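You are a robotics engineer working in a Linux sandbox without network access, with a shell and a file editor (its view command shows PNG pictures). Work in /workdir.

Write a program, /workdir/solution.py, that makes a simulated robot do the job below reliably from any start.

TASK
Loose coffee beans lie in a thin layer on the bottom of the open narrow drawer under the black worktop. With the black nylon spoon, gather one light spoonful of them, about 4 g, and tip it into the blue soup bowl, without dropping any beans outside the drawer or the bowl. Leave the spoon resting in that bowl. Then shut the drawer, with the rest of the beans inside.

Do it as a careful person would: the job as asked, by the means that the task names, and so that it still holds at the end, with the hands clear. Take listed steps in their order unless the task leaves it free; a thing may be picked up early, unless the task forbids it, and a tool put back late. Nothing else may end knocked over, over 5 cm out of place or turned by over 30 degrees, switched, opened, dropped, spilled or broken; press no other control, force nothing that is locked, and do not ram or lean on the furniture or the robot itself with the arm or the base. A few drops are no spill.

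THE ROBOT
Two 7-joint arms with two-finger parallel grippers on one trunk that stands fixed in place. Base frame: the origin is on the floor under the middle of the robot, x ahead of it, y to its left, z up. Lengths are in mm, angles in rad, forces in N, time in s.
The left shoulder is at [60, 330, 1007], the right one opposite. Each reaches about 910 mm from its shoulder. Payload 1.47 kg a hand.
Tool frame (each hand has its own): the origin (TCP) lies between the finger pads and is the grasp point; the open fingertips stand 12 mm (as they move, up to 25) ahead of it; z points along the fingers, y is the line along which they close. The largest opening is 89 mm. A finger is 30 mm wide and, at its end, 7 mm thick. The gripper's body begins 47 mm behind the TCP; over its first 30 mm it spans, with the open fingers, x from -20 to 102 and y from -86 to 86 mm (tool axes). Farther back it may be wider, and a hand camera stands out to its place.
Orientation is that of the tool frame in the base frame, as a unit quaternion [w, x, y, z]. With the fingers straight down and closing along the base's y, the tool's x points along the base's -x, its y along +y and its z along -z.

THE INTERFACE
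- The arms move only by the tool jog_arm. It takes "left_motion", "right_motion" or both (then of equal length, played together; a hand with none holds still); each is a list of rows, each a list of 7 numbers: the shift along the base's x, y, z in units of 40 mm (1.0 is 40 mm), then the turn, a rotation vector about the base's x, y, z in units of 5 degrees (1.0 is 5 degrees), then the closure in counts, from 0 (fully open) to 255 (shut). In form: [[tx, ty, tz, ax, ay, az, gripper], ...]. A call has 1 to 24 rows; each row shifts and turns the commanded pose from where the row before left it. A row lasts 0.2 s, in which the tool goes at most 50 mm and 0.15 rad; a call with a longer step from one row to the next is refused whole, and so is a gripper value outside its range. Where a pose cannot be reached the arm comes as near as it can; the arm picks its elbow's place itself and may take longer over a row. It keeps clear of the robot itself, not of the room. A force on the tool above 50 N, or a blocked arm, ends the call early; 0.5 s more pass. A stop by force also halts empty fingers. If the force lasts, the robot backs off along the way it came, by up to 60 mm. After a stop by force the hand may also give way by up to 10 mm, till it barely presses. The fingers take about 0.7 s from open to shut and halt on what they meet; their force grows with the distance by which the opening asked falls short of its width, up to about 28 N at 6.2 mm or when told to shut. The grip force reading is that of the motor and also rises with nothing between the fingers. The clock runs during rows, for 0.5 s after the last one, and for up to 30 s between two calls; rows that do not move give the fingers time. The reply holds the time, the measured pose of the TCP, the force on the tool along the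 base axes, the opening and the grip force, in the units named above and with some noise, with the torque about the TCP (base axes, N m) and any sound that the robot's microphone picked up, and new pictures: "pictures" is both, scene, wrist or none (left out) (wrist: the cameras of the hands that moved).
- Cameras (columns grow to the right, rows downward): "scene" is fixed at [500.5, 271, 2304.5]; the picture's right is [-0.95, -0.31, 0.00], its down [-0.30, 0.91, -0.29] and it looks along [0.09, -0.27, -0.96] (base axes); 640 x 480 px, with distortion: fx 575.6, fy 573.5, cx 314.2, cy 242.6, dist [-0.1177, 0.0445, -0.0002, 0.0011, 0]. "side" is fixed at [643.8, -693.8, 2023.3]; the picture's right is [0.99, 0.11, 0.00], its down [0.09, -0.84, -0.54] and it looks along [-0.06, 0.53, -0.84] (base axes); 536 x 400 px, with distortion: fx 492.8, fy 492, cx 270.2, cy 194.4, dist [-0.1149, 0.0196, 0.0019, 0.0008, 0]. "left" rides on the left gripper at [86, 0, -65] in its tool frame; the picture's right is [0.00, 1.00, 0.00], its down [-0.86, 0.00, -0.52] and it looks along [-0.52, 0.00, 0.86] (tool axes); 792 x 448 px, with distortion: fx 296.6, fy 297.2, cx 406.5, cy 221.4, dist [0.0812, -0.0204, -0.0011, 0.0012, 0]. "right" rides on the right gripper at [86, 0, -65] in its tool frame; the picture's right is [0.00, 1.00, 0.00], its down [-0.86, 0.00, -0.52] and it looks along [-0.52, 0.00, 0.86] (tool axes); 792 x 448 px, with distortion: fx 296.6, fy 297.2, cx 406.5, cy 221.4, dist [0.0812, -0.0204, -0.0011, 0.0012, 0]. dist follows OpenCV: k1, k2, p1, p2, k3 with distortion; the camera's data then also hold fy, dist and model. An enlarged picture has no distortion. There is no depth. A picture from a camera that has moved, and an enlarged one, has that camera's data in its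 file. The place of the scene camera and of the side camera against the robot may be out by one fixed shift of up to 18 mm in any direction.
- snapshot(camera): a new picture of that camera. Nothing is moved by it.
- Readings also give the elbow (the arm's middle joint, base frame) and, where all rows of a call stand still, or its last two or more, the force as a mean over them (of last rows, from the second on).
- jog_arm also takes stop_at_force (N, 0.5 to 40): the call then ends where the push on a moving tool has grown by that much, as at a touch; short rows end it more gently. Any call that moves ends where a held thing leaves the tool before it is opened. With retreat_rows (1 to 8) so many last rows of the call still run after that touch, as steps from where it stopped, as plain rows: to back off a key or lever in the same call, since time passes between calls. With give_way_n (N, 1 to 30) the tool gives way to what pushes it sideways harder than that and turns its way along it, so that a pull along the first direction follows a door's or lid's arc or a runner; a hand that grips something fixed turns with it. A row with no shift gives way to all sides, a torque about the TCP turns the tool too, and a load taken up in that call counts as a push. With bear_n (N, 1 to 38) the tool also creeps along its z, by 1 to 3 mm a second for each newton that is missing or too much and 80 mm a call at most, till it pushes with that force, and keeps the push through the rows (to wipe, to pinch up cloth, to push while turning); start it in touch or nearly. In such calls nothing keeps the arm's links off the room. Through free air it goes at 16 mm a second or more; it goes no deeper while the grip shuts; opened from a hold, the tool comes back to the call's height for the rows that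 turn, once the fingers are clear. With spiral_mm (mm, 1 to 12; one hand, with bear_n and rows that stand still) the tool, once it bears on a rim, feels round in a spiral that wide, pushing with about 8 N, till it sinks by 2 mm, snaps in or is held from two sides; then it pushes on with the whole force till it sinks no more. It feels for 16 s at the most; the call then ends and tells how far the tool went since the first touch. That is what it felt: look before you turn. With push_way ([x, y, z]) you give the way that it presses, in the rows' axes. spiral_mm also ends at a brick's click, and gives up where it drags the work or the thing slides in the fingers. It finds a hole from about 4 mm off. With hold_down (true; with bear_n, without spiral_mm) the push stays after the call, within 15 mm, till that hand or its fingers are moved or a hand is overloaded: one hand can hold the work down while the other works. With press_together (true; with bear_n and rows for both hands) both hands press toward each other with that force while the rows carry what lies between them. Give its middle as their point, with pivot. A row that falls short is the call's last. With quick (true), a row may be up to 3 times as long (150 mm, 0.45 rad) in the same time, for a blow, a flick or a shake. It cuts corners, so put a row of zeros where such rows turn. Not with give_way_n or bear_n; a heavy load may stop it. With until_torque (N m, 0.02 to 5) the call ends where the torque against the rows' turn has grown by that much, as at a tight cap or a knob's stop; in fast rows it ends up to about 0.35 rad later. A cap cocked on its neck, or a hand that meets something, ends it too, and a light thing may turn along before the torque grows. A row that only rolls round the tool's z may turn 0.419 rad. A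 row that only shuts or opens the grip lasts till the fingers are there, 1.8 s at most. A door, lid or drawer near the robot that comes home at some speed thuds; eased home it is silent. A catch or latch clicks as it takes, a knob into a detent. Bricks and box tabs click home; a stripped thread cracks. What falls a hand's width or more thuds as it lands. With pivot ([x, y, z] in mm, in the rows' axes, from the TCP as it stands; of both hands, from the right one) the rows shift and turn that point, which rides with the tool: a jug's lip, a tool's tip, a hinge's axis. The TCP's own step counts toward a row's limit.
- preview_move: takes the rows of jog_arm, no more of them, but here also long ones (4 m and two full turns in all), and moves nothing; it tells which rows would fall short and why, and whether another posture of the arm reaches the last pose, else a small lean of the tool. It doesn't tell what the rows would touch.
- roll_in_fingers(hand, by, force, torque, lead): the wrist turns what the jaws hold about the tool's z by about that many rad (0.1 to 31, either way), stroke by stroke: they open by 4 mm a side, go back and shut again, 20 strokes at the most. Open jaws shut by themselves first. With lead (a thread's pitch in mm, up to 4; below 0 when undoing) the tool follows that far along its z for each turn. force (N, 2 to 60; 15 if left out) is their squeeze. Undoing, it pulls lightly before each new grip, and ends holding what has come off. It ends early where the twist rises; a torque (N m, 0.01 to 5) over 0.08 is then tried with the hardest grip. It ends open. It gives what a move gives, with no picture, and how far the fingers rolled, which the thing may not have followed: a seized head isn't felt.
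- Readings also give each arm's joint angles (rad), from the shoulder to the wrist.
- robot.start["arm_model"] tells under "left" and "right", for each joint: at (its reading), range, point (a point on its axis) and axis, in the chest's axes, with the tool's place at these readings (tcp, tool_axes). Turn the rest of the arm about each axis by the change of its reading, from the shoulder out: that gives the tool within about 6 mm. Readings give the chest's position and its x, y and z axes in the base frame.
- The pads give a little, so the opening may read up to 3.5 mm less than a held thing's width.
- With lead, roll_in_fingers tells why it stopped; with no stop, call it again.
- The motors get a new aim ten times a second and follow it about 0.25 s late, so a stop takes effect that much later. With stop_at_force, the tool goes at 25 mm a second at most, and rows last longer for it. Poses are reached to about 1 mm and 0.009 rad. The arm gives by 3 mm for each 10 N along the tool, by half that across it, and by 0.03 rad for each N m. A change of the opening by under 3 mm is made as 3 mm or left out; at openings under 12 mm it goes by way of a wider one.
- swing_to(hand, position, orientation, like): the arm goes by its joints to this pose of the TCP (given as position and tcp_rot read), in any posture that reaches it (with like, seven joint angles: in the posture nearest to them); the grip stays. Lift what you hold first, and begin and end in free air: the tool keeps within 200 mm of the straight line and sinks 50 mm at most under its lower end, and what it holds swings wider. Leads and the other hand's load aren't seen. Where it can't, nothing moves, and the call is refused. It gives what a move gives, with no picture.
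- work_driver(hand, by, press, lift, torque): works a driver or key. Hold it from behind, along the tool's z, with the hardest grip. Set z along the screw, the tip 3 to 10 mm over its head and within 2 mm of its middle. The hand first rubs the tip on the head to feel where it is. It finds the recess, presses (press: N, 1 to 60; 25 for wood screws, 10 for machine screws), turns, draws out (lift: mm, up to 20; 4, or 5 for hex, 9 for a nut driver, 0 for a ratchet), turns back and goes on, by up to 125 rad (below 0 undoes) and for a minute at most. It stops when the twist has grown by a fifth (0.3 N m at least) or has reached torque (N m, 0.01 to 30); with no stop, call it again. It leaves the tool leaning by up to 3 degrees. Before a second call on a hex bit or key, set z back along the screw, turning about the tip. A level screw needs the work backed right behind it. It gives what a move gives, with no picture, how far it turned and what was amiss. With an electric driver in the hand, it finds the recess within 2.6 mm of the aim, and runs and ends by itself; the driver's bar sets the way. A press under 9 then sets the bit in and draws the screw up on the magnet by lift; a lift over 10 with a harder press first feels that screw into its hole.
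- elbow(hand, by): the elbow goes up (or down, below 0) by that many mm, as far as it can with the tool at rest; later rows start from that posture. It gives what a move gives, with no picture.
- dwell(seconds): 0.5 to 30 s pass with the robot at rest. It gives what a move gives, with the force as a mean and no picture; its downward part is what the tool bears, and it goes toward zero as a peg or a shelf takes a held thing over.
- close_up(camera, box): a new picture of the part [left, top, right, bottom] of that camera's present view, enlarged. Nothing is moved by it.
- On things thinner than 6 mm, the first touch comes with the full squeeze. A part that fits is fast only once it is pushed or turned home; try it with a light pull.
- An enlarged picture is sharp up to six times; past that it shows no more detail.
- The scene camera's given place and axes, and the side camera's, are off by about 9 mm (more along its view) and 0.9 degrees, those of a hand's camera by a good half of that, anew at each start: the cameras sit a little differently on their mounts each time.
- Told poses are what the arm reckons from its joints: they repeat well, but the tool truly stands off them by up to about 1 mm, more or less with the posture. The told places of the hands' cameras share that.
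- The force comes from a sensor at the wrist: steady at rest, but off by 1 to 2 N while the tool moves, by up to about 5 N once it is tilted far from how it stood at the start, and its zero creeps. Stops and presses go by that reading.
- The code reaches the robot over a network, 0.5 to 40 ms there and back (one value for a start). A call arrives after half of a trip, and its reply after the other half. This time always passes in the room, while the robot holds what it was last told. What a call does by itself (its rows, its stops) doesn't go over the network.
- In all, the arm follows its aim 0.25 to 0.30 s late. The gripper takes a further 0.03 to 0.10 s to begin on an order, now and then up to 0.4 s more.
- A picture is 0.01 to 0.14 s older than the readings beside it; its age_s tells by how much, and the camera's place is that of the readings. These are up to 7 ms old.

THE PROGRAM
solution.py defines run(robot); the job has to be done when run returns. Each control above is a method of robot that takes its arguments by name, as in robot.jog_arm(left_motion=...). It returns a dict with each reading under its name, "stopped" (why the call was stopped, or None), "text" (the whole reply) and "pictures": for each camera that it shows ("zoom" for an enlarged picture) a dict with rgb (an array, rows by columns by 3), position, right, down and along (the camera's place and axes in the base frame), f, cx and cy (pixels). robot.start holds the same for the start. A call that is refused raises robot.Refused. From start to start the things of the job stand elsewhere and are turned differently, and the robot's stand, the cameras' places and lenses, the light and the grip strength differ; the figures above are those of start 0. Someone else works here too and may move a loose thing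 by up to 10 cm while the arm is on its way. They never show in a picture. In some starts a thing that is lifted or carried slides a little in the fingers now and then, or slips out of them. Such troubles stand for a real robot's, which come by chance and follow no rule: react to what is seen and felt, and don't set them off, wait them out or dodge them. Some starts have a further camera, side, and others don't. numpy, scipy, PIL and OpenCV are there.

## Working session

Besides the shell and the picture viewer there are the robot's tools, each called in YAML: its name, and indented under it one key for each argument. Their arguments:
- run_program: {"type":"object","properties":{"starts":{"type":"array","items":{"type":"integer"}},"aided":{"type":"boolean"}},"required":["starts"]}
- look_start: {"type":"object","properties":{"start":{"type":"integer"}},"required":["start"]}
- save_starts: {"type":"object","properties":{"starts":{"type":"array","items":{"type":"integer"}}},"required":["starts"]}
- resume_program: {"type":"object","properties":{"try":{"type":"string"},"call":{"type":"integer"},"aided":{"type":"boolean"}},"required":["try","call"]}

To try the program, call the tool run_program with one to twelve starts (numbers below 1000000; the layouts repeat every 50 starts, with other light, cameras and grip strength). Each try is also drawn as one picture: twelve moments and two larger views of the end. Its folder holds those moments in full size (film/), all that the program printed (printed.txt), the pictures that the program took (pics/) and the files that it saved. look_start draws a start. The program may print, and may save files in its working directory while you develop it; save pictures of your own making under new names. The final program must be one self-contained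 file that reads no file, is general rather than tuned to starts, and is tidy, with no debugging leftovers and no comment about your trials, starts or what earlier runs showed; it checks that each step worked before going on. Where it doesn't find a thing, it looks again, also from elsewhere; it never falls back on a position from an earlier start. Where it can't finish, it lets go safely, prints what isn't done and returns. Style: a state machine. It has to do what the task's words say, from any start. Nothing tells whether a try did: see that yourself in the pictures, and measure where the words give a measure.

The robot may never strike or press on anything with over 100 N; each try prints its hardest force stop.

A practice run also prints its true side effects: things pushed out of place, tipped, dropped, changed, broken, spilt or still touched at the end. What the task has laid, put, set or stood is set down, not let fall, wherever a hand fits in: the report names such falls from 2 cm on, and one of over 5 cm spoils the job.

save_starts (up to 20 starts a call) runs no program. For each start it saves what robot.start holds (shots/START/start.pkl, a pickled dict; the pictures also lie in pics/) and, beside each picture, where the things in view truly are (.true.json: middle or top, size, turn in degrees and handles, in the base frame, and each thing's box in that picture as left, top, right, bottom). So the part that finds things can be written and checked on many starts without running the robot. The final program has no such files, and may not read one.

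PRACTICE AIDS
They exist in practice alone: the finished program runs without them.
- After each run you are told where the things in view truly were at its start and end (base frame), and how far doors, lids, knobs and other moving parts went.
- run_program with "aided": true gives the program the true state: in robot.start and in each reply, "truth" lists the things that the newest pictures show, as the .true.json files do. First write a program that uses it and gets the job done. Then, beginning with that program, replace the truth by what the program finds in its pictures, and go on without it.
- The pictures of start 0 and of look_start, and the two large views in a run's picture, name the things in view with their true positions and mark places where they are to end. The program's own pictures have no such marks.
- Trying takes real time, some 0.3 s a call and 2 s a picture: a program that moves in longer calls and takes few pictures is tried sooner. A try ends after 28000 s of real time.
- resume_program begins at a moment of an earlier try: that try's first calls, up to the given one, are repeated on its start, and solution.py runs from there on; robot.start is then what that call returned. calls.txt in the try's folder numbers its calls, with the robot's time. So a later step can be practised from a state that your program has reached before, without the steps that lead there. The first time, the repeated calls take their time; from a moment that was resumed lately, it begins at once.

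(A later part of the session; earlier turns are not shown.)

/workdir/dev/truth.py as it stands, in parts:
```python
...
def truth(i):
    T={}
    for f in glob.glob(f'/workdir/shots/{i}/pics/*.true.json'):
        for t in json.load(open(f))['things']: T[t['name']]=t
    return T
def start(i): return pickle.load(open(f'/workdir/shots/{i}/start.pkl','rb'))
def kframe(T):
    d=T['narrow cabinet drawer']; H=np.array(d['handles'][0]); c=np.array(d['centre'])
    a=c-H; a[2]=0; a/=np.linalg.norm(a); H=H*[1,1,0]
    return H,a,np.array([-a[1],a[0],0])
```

```bash
cd /workdir; ls; ls dev; cat dev/base.py; cat dev/kin.py; cat dev/e10.py; cat dev/truth.py; ls runs/012_start0 runs/012_start0/pics
```

```text
dev
pics
runs
shots
solution.py
start0
summ.py
base.py
crop.py
e1.py
e10.py
e2.py
e3.py
e4.py
e5.py
e6.py
e7.py
e8.py
e9.py
kin.py
m1.py
m2.py
m3.py
m4.py
mont.py
patch.py
rect.py
s6.py
truth.py
import numpy as np, cv2, pickle, time
from scipy.spatial.transform import Rotation as Rot
np.set_printoptions(precision=2, suppress=True, linewidth=160)
def unit(v):
    v=np.asarray(v,float); return v/np.linalg.norm(v)
def q2R(q): return Rot.from_quat([q[1],q[2],q[3],q[0]]).as_matrix()
def R2q(R):
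    q=Rot.from_matrix(R).as_quat(); return [float(q[3]),float(q[0]),float(q[1]),float(q[2])]
def rot(axis,deg): return Rot.from_rotvec(unit(axis)*np.radians(deg)).as_matrix()
def toolR(z,x):
    z=unit(z); x=np.asarray(x,float); x=unit(x-z*(x@z)); return np.column_stack([x,np.cross(z,x),z])
def camK(p):
    K=np.array([[p['f'],0,p['cx']],[0,p.get('fy',p['f']),p['cy']],[0,0,1.]])
    return K,np.array(p.get('dist',np.zeros(5)),float)
def camR(p): return np.array([p['right'],p['down'],p['along']],float)
def project(p,P):
    P=np.atleast_2d(P).astype(float); c=(P-np.array(p['position']))@camR(p).T
    K,d=camK(p); x=c[:,0]/c[:,2]; y=c[:,1]/c[:,2]; r2=x*x+y*y
    k=1+d[0]*r2+d[1]*r2*r2+d[4]*r2**3
    xd=x*k+2*d[2]*x*y+d[3]*(r2+2*x*x); yd=y*k+d[2]*(r2+2*y*y)+2*d[3]*x*y
    return np.column_stack([K[0,0]*xd+K[0,2],K[1,1]*yd+K[1,2]])
def rays(p,uv):
    K,d=camK(p); uv=np.atleast_2d(uv).astype(float)
    n=cv2.undistortPointsIter(uv[:,None,:],K,d,None,None,(3,30,1e-8))[:,0]
    return np.column_stack([n,np.ones(len(n))])@camR(p)
def onplane(p,uv,z):
    r=rays(p,uv); o=np.array(p['position']); return o+r*((z-o[2])/r[:,2])[:,None]
def triang(obs):
    A=np.zeros((3,3));b=np.zeros(3)
    for p,uv in obs:
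        r=unit(rays(p,uv)[0]); M=np.eye(3)-np.outer(r,r); A+=M; b+=M@np.array(p['position'])
    return np.linalg.solve(A,b)
class Dev:
    def __init__(s,robot):
        s.r=robot; s.last=dict(robot.start); s.grip={'left':0,'right':0}; s.n=0
        s.cmd={h:s.pose(h) for h in s.grip}
    def upd(s,rep):
        s.last.update(rep); return rep
    def pose(s,h): return np.array(s.last[h+'_position'],float),q2R(s.last[h+'_tcp_rot'])
    def rows(s,h,p0,R0,p,R,step=40,ang=0.12,n=None):
        rv=Rot.from_matrix(R@R0.T).as_rotvec(); d=p-p0
        n=n or max(1,int(np.ceil(max(np.linalg.norm(d)/step,np.linalg.norm(rv)/ang))))
        return [[*map(float,d/n/40),*map(float,np.degrees(rv)/n/5),s.grip[h]]]*n
    def move(s,h,p,R=None,step=40,ang=0.12,**kw):
        p0,R0=s.cmd[h]; R=R0 if R is None else R; s.cmd[h]=(np.array(p,float),R)
        rows=s.rows(h,p0,R0,np.array(p,float),R,step,ang)
        for i in range(0,len(rows),24):
            rep=s.upd(s.r.jog_arm(**{h+'_motion':rows[i:i+24]},**kw))
            if rep['stopped']: print('STOP',rep['stopped']); s.cmd[h]=s.pose(h); break
        p1,R1=s.pose(h)
        print('move',h,np.array(p),'err',p1-p,np.degrees(Rot.from_matrix(R1@R.T).magnitude()).round(2),'F',s.last[h+'_contact_force'],s.last[h+'_torque'],'t',s.last['t'])
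        return rep
    def path(s,h,poses,**kw):
        rows=[]
        for p,R in poses:
            rows+=s.rows(h,*s.cmd[h],np.array(p,float),R,45,0.14); s.cmd[h]=(np.array(p,float),R)
        for i in range(0,len(rows),24):
            rep=s.upd(s.r.jog_arm(**{h+'_motion':rows[i:i+24]},**kw))
            if rep['stopped']: print('STOP',rep['stopped']); s.cmd[h]=s.pose(h); break
        p1,R1=s.pose(h)
        print('path',h,len(rows),np.array(p),'err',p1-p,np.degrees(Rot.from_matrix(R1@R.T).as_rotvec()).round(2),'F',s.last[h+'_contact_force'],s.last[h+'_torque'],'t',s.last['t'])
        return rep
    def setgrip(s,h,g):
        s.grip[h]=g
        rep=s.upd(s.r.jog_arm(**{h+'_motion':[[0,0,0,0,0,0,g]]}))
        print('grip',g,rep[h+'_opening'],rep[h+'_grasp_force']); return rep
    def snap(s,cam,name):
        rep=s.r.snapshot(camera=cam); p=rep['pictures'][cam]; s.save(p,name,rep); return p
    def zoom(s,cam,box,name):
        rep=s.r.close_up(camera=cam,box=[int(b) for b in box]); p=rep['pictures']['zoom']; s.save(p,name,rep); return p
    def save(s,p,name,rep):
        d=dict(p); d['state']={k:v for k,v in s.last.items() if k not in('pictures','text','arm_model')}; d['truth']=rep.get('truth')
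        pickle.dump(d,open(name+'.pkl','wb')); cv2.imwrite(name+'.png',p['rgb'][...,::-1])
def spoonR(az,pitch,roll=0):
    return rot([0,0,1],az)@rot([0,1,0],pitch)@rot([1,0,0],roll)
def grasp(alpha):
    a=np.radians(alpha); return toolR([np.cos(a),0,-np.sin(a)],[np.sin(a),0,np.cos(a)])
def lookpose(cam,target,up=(0,0,1)):
    al=unit(np.array(target,float)-cam); u=np.array(up,float); dn=-unit(u-al*(u@al)); rt=np.cross(dn,al)
    C=np.column_stack([rt,dn,al]); T=np.column_stack([[0,1,0],[-.8558,0,-.5173],[-.5173,0,.8558]])
    R=C@T.T; return np.array(cam)-R@[86,0,-65],R
def zoomat(D,cam,p,P,w,name):
    uv=project(p,P)[0]; H,W=p['rgb'].shape[:2]; h=w*H/W
    l=np.clip(uv[0]-w/2,0,W-w); t=np.clip(uv[1]-h/2,0,H-h)
    return D.zoom(cam,[l,t,l+w,t+h],name)
def swing(D,h,p,R,like=None):
    kw={} if like is None else dict(like=[float(x) for x in like])
    rep=D.upd(D.r.swing_to(hand=h,position=[float(x) for x in p],orientation=R2q(R),**kw))
    D.cmd[h]=(np.array(p,float),R)
    print('swing',h,p,D.pose(h)[0]-p,rep['stopped'],rep[h+'_joint angles'],rep['t']); return rep
def things(rep): return {t['name']:t for t in rep['truth']}
def ease(n): 
    u=np.arange(1,n+1)/n; return u*u*(3-2*u)
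class Arm:
    def __init__(s,start,hand):
        m=start['arm_model'][hand]; c=np.array(start['chest position'],float)
        s.q0=np.array(m['at']); s.lim=np.array(m['range']); s.pt=np.array(m['point'])+c
        s.ax=np.array([unit(a) for a in m['axis']]); s.tcp=np.array(m['tcp'])+c
        s.R=Rot.from_matrix(np.array(m['tool_axes']).T).as_matrix()
        s.K=np.array([np.cross(np.eye(3),a) for a in s.ax]); s.K2=s.K@s.K
        s.shoulder=s.pt[0]
    def fk(s,q):
        q=np.atleast_2d(q); n=len(q); d=q-s.q0
        Rj=np.eye(3)+np.sin(d)[...,None,None]*s.K+(1-np.cos(d))[...,None,None]*s.K2
        R=np.tile(np.eye(3),(n,1,1)); t=np.zeros((n,3)); P=np.empty((n,7,3)); A=np.empty((n,7,3))
        for j in range(7):
            P[:,j]=R@s.pt[j]+t; A[:,j]=R@s.ax[j]; R=R@Rj[:,j]; t=P[:,j]-R@s.pt[j]
        return R@s.tcp+t,R@s.R,P,A
    def ik(s,p,R,q,iters=40,margin=0.08,rest=None):
        q=np.atleast_2d(q).astype(float).copy(); n=max(len(q),len(np.atleast_2d(p))); q=np.broadcast_to(q,(n,7)).copy()
        lo,hi=s.lim[:,0]+margin,s.lim[:,1]-margin
        for it in range(iters+1):
            tp,tR,P,A=s.fk(q)
            e=np.hstack([(p-tp)/300,Rot.from_matrix(R@tR.transpose(0,2,1)).as_rotvec()])
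            err=np.linalg.norm(e,axis=1)
            if it==iters or (err.max()<1e-4 and rest is None): break
            J=np.concatenate([np.cross(A,tp[:,None]-P)/300,A],2).transpose(0,2,1)
            Jp=J.transpose(0,2,1)@np.linalg.inv(J@J.transpose(0,2,1)+(1e-4+0.02*np.minimum(err,1))[:,None,None]*np.eye(6))
            dq=(Jp@e[...,None])[...,0]
            if rest is not None and it<iters-8:
                g=0.2*rest(q); dq+=g-(Jp@(J@g[...,None]))[...,0]
            dq*=np.minimum(1,0.5/np.maximum(np.abs(dq).max(1),1e-9))[:,None]
            q=np.clip(q+dq,lo,hi)
        return q,err*300
def run(robot):
    D=Dev(robot); T=things(robot.start); A=Arm(robot.start,'left')
    d=T['narrow cabinet drawer']; H=np.array(d['handles'][0])*[1,1,0]; a=unit((np.array(d['centre'])-H)*[1,1,0]); l=np.array([-a[1],a[0],0]); az=np.degrees(np.arctan2(a[1],a[0]))
    K=lambda s,t,z:H+(s+415)*a+t*l+[0,0,z]
    D.move('right',[280,-540,1270],rot([0,0,1],-60)@D.cmd['right'][1])
    def look(target,height,daz,name,dmax=730,head=None):
        r=(target-A.shoulder)*[1,1,0]; dist=np.linalg.norm(r); r/=dist
        cam=A.shoulder*[1,1,0]+r*min(dist,dmax)+[0,0,target[2]+height]
        up=rot([0,0,1],daz)@(r if head is None else head)
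        p,R=lookpose(cam,target,up)
        q,e=A.ik(p,R,[0,.3,0,1.3,0,.8,0],60,rest=lambda q:-(q-[0,0,0,1,0,.5,0])*[.1,.3,1,0,.5,.1,.1]); print(name,q,e)
        swing(D,'left',p,R,q[0]); D.upd(robot.dwell(seconds=0.5)); return D.snap('left',name)
    look(K(-215,0,827),330,0,'v0',head=a)
    D.snap('scene','sc')
    look(K(130,60,915),320,-25,'v1')
    look(K(200,380,915),330,0,'v2')
    look(K(200,300,915),260,45,'v3',dmax=680)
import json,glob,pickle,numpy as np
def truth(i):
    T={}
    for f in glob.glob(f'/workdir/shots/{i}/pics/*.true.json'):
        for t in json.load(open(f))['things']: T[t['name']]=t
    return T
def start(i): return pickle.load(open(f'/workdir/shots/{i}/start.pkl','rb'))
def kframe(T):
    d=T['narrow cabinet drawer']; H=np.array(d['handles'][0]); c=np.array(d['centre'])
    a=c-H; a[2]=0; a/=np.linalg.norm(a); H=H*[1,1,0]
    return H,a,np.array([-a[1],a[0],0])
runs/012_start0:
calls.txt
film
film.png
pics
printed.txt
sc.pkl
sc.png
solution.py
v0.pkl
v0.png
v1.pkl
v1.png
v2.pkl
v2.png
v3.pkl
v3.png

runs/012_start0/pics:
000_left.json
000_left.png
000_right.json
000_right.png
000_scene.json
000_scene.png
000_side.json
000_side.png
005_left.json
005_left.png
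006_scene.json
006_scene.png
009_left.json
009_left.png
013_left.json
013_left.png
017_left.json
017_left.png
```

```bash
cd /workdir; cat dev/mont.py dev/crop.py dev/rect.py; python3 dev/mont.py /tmp/m.png 2 runs/012_start0/v{0,1,2,3}.png; python3 dev/mont.py /tmp/sc.png 3 -s0.8 runs/012_start{0,1,2,5,8,9,11,12,13,15,16,19}/sc.png
```

```text
import sys,cv2,numpy as np
out,cols=sys.argv[1],int(sys.argv[2]); args=sys.argv[3:]
g=1.0;sc=1.0
while args[0].startswith('-'):
    a=args.pop(0)
    if a[1]=='g': g=float(a[2:])
    if a[1]=='s': sc=float(a[2:])
ims=[cv2.imread(f) for f in args]
ims=[cv2.resize(i,None,fx=sc,fy=sc,interpolation=cv2.INTER_AREA if sc<1 else cv2.INTER_CUBIC) for i in ims]
h=max(i.shape[0] for i in ims);w=max(i.shape[1] for i in ims)
W=np.zeros((h*((len(ims)+cols-1)//cols),w*cols,3),np.uint8)
for k,(i,f) in enumerate(zip(ims,args)):
    i=(255*(i/255.)**g).astype(np.uint8).copy()
    cv2.putText(i,'/'.join(f.split('/')[-2:])[-34:],(4,14),0,0.45,(0,255,255),1)
    W[k//cols*h:k//cols*h+i.shape[0],k%cols*w:k%cols*w+i.shape[1]]=i
cv2.imwrite(out,W)
import sys,cv2,numpy as np
# crop.py out gamma scale file l t r b [file l t r b ...] stacked vertically with a grid
out,g,sc=sys.argv[1],float(sys.argv[2]),int(sys.argv[3]); a=sys.argv[4:]; ims=[]
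while a:
    f=a[0]; l,t,r,b=map(int,a[1:5]); a=a[5:]
    i=cv2.imread(f)[t:b,l:r]; i=(255*(i/255.)**g).astype(np.uint8); i=cv2.resize(i,None,fx=sc,fy=sc,interpolation=cv2.INTER_CUBIC)
    for x in range((l//20+1)*20,r,20):
        X=int((x-l+.5)*sc); cv2.line(i,(X,0),(X,6),(0,255,255)); cv2.putText(i,str(x),(X-12,18),0,0.35,(0,255,255))
    for y in range((t//20+1)*20,b,20):
        Y=int((y-t+.5)*sc); cv2.line(i,(0,Y),(6,Y),(0,255,255)); cv2.putText(i,str(y),(8,Y+4),0,0.35,(0,255,255))
    ims.append(i)
w=max(i.shape[1] for i in ims)
cv2.imwrite(out,np.vstack([np.pad(i,((0,4),(0,w-i.shape[1]),(0,0))) for i in ims]))
exec(open('dev/base.py').read()); exec(open('dev/truth.py').read())
ims=[]
for i in range(20):
    T=truth(i); H,a,l=kframe(T); p=start(i)['pictures']['scene']
    s,t=np.meshgrid(np.arange(700,-120,-3.),np.arange(900,-250,-3.),indexing='ij')
    P=H+(s.ravel()[:,None]+415)*a+t.ravel()[:,None]*l+[0,0,915]
    uv=project(p,P).reshape(*s.shape,2).astype(np.float32)
    im=cv2.remap(p['rgb'],uv[...,0],uv[...,1],cv2.INTER_LINEAR)[...,::-1]
    im=(255*(im/255.)**.6).astype(np.uint8).copy(); cv2.putText(im,str(i),(5,20),0,.6,(0,255,255),2); ims.append(im)
cv2.imwrite('pics/a.png',np.vstack([np.hstack(ims[k:k+5]) for k in range(0,20,5)]))
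```

View /tmp/m.png

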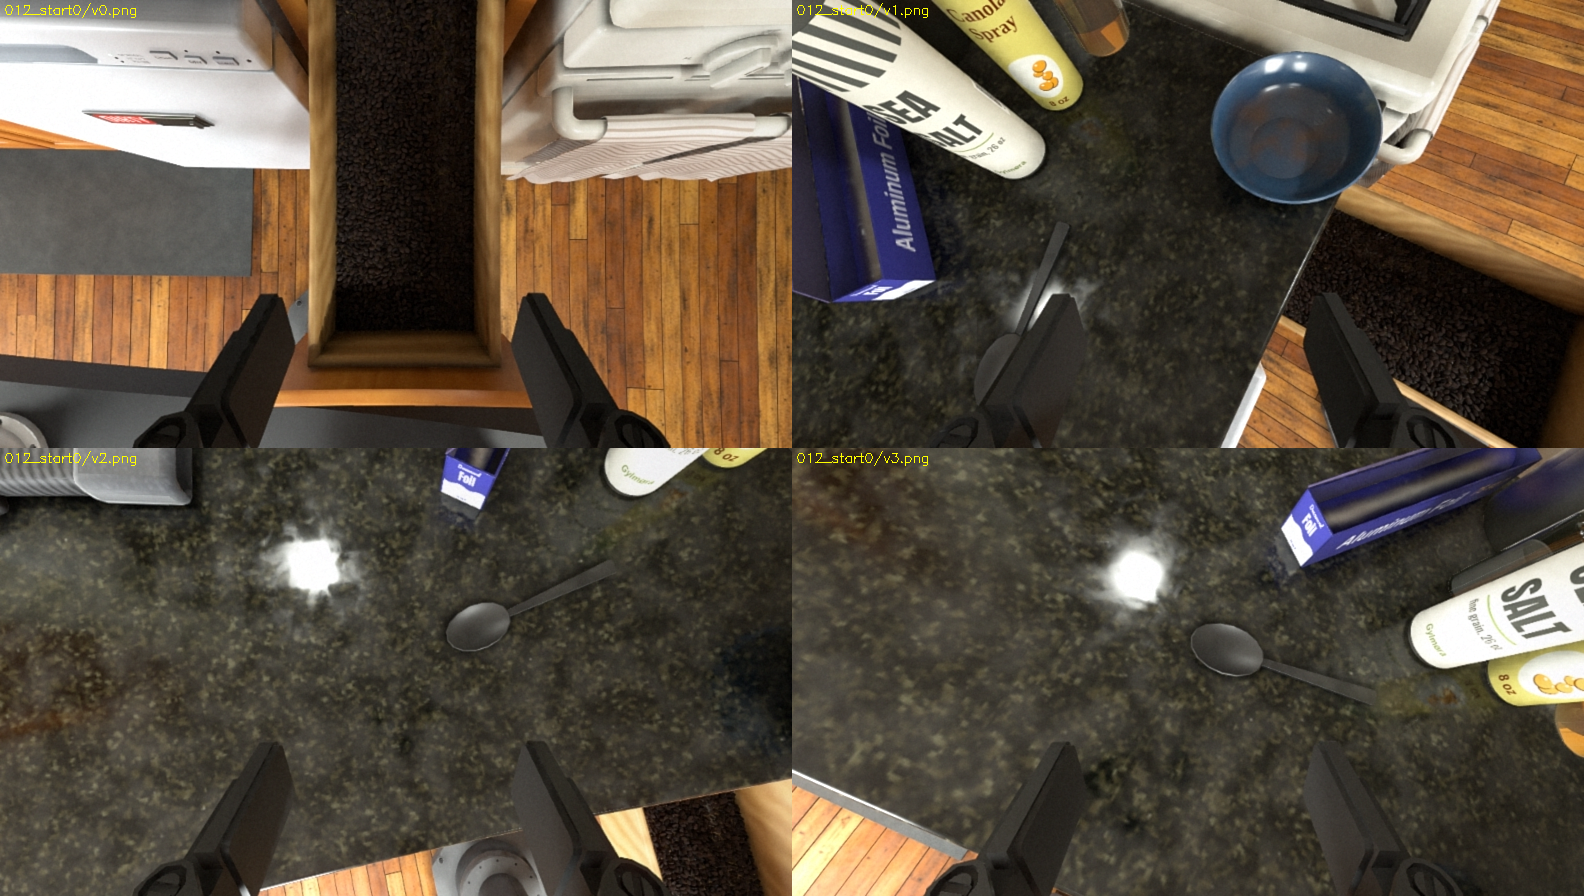

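View /tmp/sc.png

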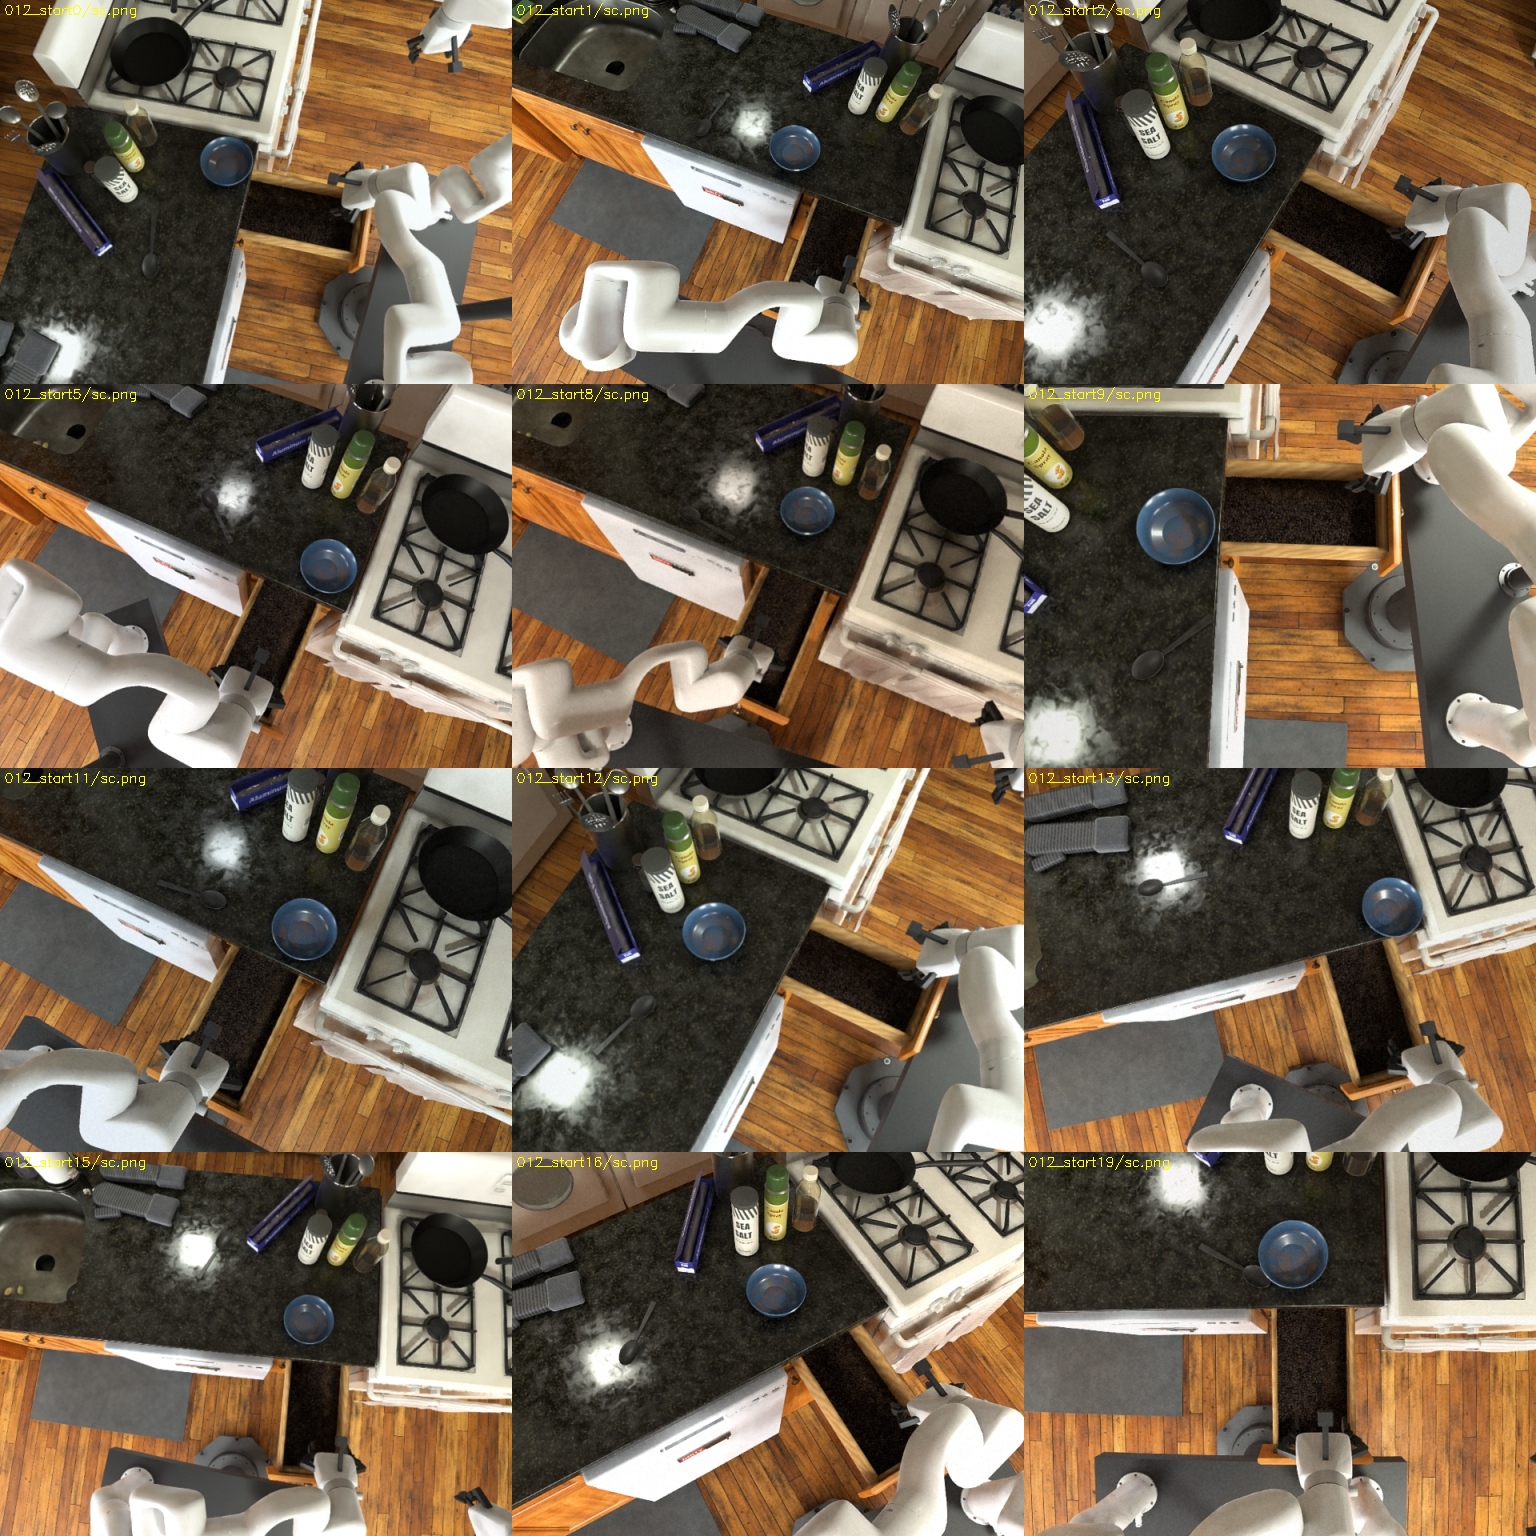

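```bash
cd /workdir; python3 dev/mont.py /tmp/m.png 3 -s0.66 runs/012_start{0,1,2,5,8,9,11,12,13,15,16,19}/v2.png; python3 dev/mont.py /tmp/sc.png 3 -s0.66 runs/012_start{0,1,2,5,8,9,11,12,13,15,16,19}/v0.png
cat > dev/t1.py <<'E'
exec(open('dev/base.py').read()); exec(open('dev/truth.py').read())
for i in range(20):
    T=truth(i); H,a,l=kframe(T); S=start(i)
    sp=[t for n,t in T.items() if 'spoon' in n and 'nylon' in n][0]; b=[t for n,t in T.items() if 'bowl' in n][0]
    if i==0: print(sp,b,T.keys())
    c=np.array(sp.get('centre',sp.get('top'))); az=sp['yaw_deg']+90 if 'yaw_deg' in sp else None
    r=c[:2]-[60,330]
    print(i,H[:2],np.degrees(np.arctan2(a[1],a[0])).round(1),c,np.linalg.norm(r).round(),S['left_position'],S['right_position'])
E
python3 dev/t1.py
```

```text
{'name': 'nylon spoon', 'centre': [861.0, 111.0, 919.0], 'size': [50.0, 200.0, 8.0], 'yaw': 18.0, 'tilt': 0, 'foot_top_z': [915.0, 923.0], 'box': [153, 338, 229, 367]} {'name': 'soup bowl', 'centre': [731.0, -197.0, 943.0], 'size': [160.0, 156.0, 56.0], 'yaw': 64.0, 'tilt': 0, 'foot_top_z': [915.0, 971.0], 'box': [-11, 292, 28, 365]} dict_keys(['nylon spoon', 'narrow cabinet drawer', 'soup bowl'])
0 [ 228. -187.] 6.3 [861. 111. 919.] 830.0 [401.5, 539.4, 1256.0] [342.3, -190.7, 1232.8]
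1 [ 216. -146.] 3.7 [749. 426. 919.] 696.0 [331.8, 624.0, 1217.2] [291.5, -131.7, 1269.5]
2 [ 230. -191.] 5.6 [850. 223. 919.] 797.0 [389.1, 558.4, 1162.3] [331.5, -208.4, 1204.4]
3 [ 207. -137.] 2.4 [841. 386. 919.] 783.0 [348.5, 608.1, 1221.9] [373.2, -119.2, 1204.0]
4 [ 287. -175.] -6.6 [890. 166. 919.] 846.0 [386.8, 562.0, 1162.6] [324.7, -219.6, 1231.7]
5 [298. -13.] 43.5 [481. 574. 919.] 487.0 [276.5, 276.7, 1242.1] [320.0, 12.4, 1213.0]
6 [ 211. -113.] 4.8 [781. 243. 919.] 726.0 [288.8, 512.8, 1272.2] [351.4, -172.7, 1251.0]
7 [ 167. -177.] -0.3 [795. 319. 919.] 735.0 [393.2, 552.2, 1162.9] [336.3, -200.2, 1250.3]
8 [225. -23.] -6.3 [723. 231. 919.] 670.0 [373.5, 118.9, 1227.2] [367.5, -136.8, 1198.6]
9 [ 186. -181.] -6.1 [722. 113. 919.] 697.0 [309.7, 82.6, 1286.8] [340.8, -193.8, 1224.0]
10 [ 170. -205.] -4.2 [758. 251. 919.] 702.0 [463.2, 9.9, 1234.9] [300.5, -251.0, 1199.4]
11 [ 202. -134.] 1.6 [688. 131. 919.] 659.0 [458.7, 62.8, 1209.7] [314.8, -233.3, 1199.8]
12 [ 161. -191.] 1.3 [866. 254. 919.] 810.0 [476.2, 635.0, 1162.6] [345.5, -184.4, 1187.7]
13 [287. -30.] 39.4 [544. 788. 919.] 666.0 [411.9, 469.5, 1192.6] [319.5, 16.8, 1231.6]
14 [ 174. -139.] -4.2 [821. 264. 919.] 764.0 [376.7, 575.1, 1187.0] [354.7, -165.7, 1231.2]
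15 [ 192. -272.] 5.3 [905. 200. 919.] 855.0 [407.5, 529.3, 1194.1] [333.4, -205.1, 1271.4]
16 [ 200. -176.] 6.6 [823. 369. 919.] 764.0 [279.4, 525.0, 1270.9] [369.8, -129.6, 1247.5]
17 [ 194. -146.] -1.1 [806. 102. 919.] 780.0 [398.4, 542.9, 1163.0] [329.9, -212.3, 1213.8]
18 [291. -22.] 41.1 [387. 763. 919.] 543.0 [152.5, 608.9, 1275.9] [317.5, 45.3, 1188.2]
19 [ 171. -192.] 0.5 [696.   6. 919.] 714.0 [312.6, 70.0, 1276.4] [303.0, -248.5, 1248.1]
```

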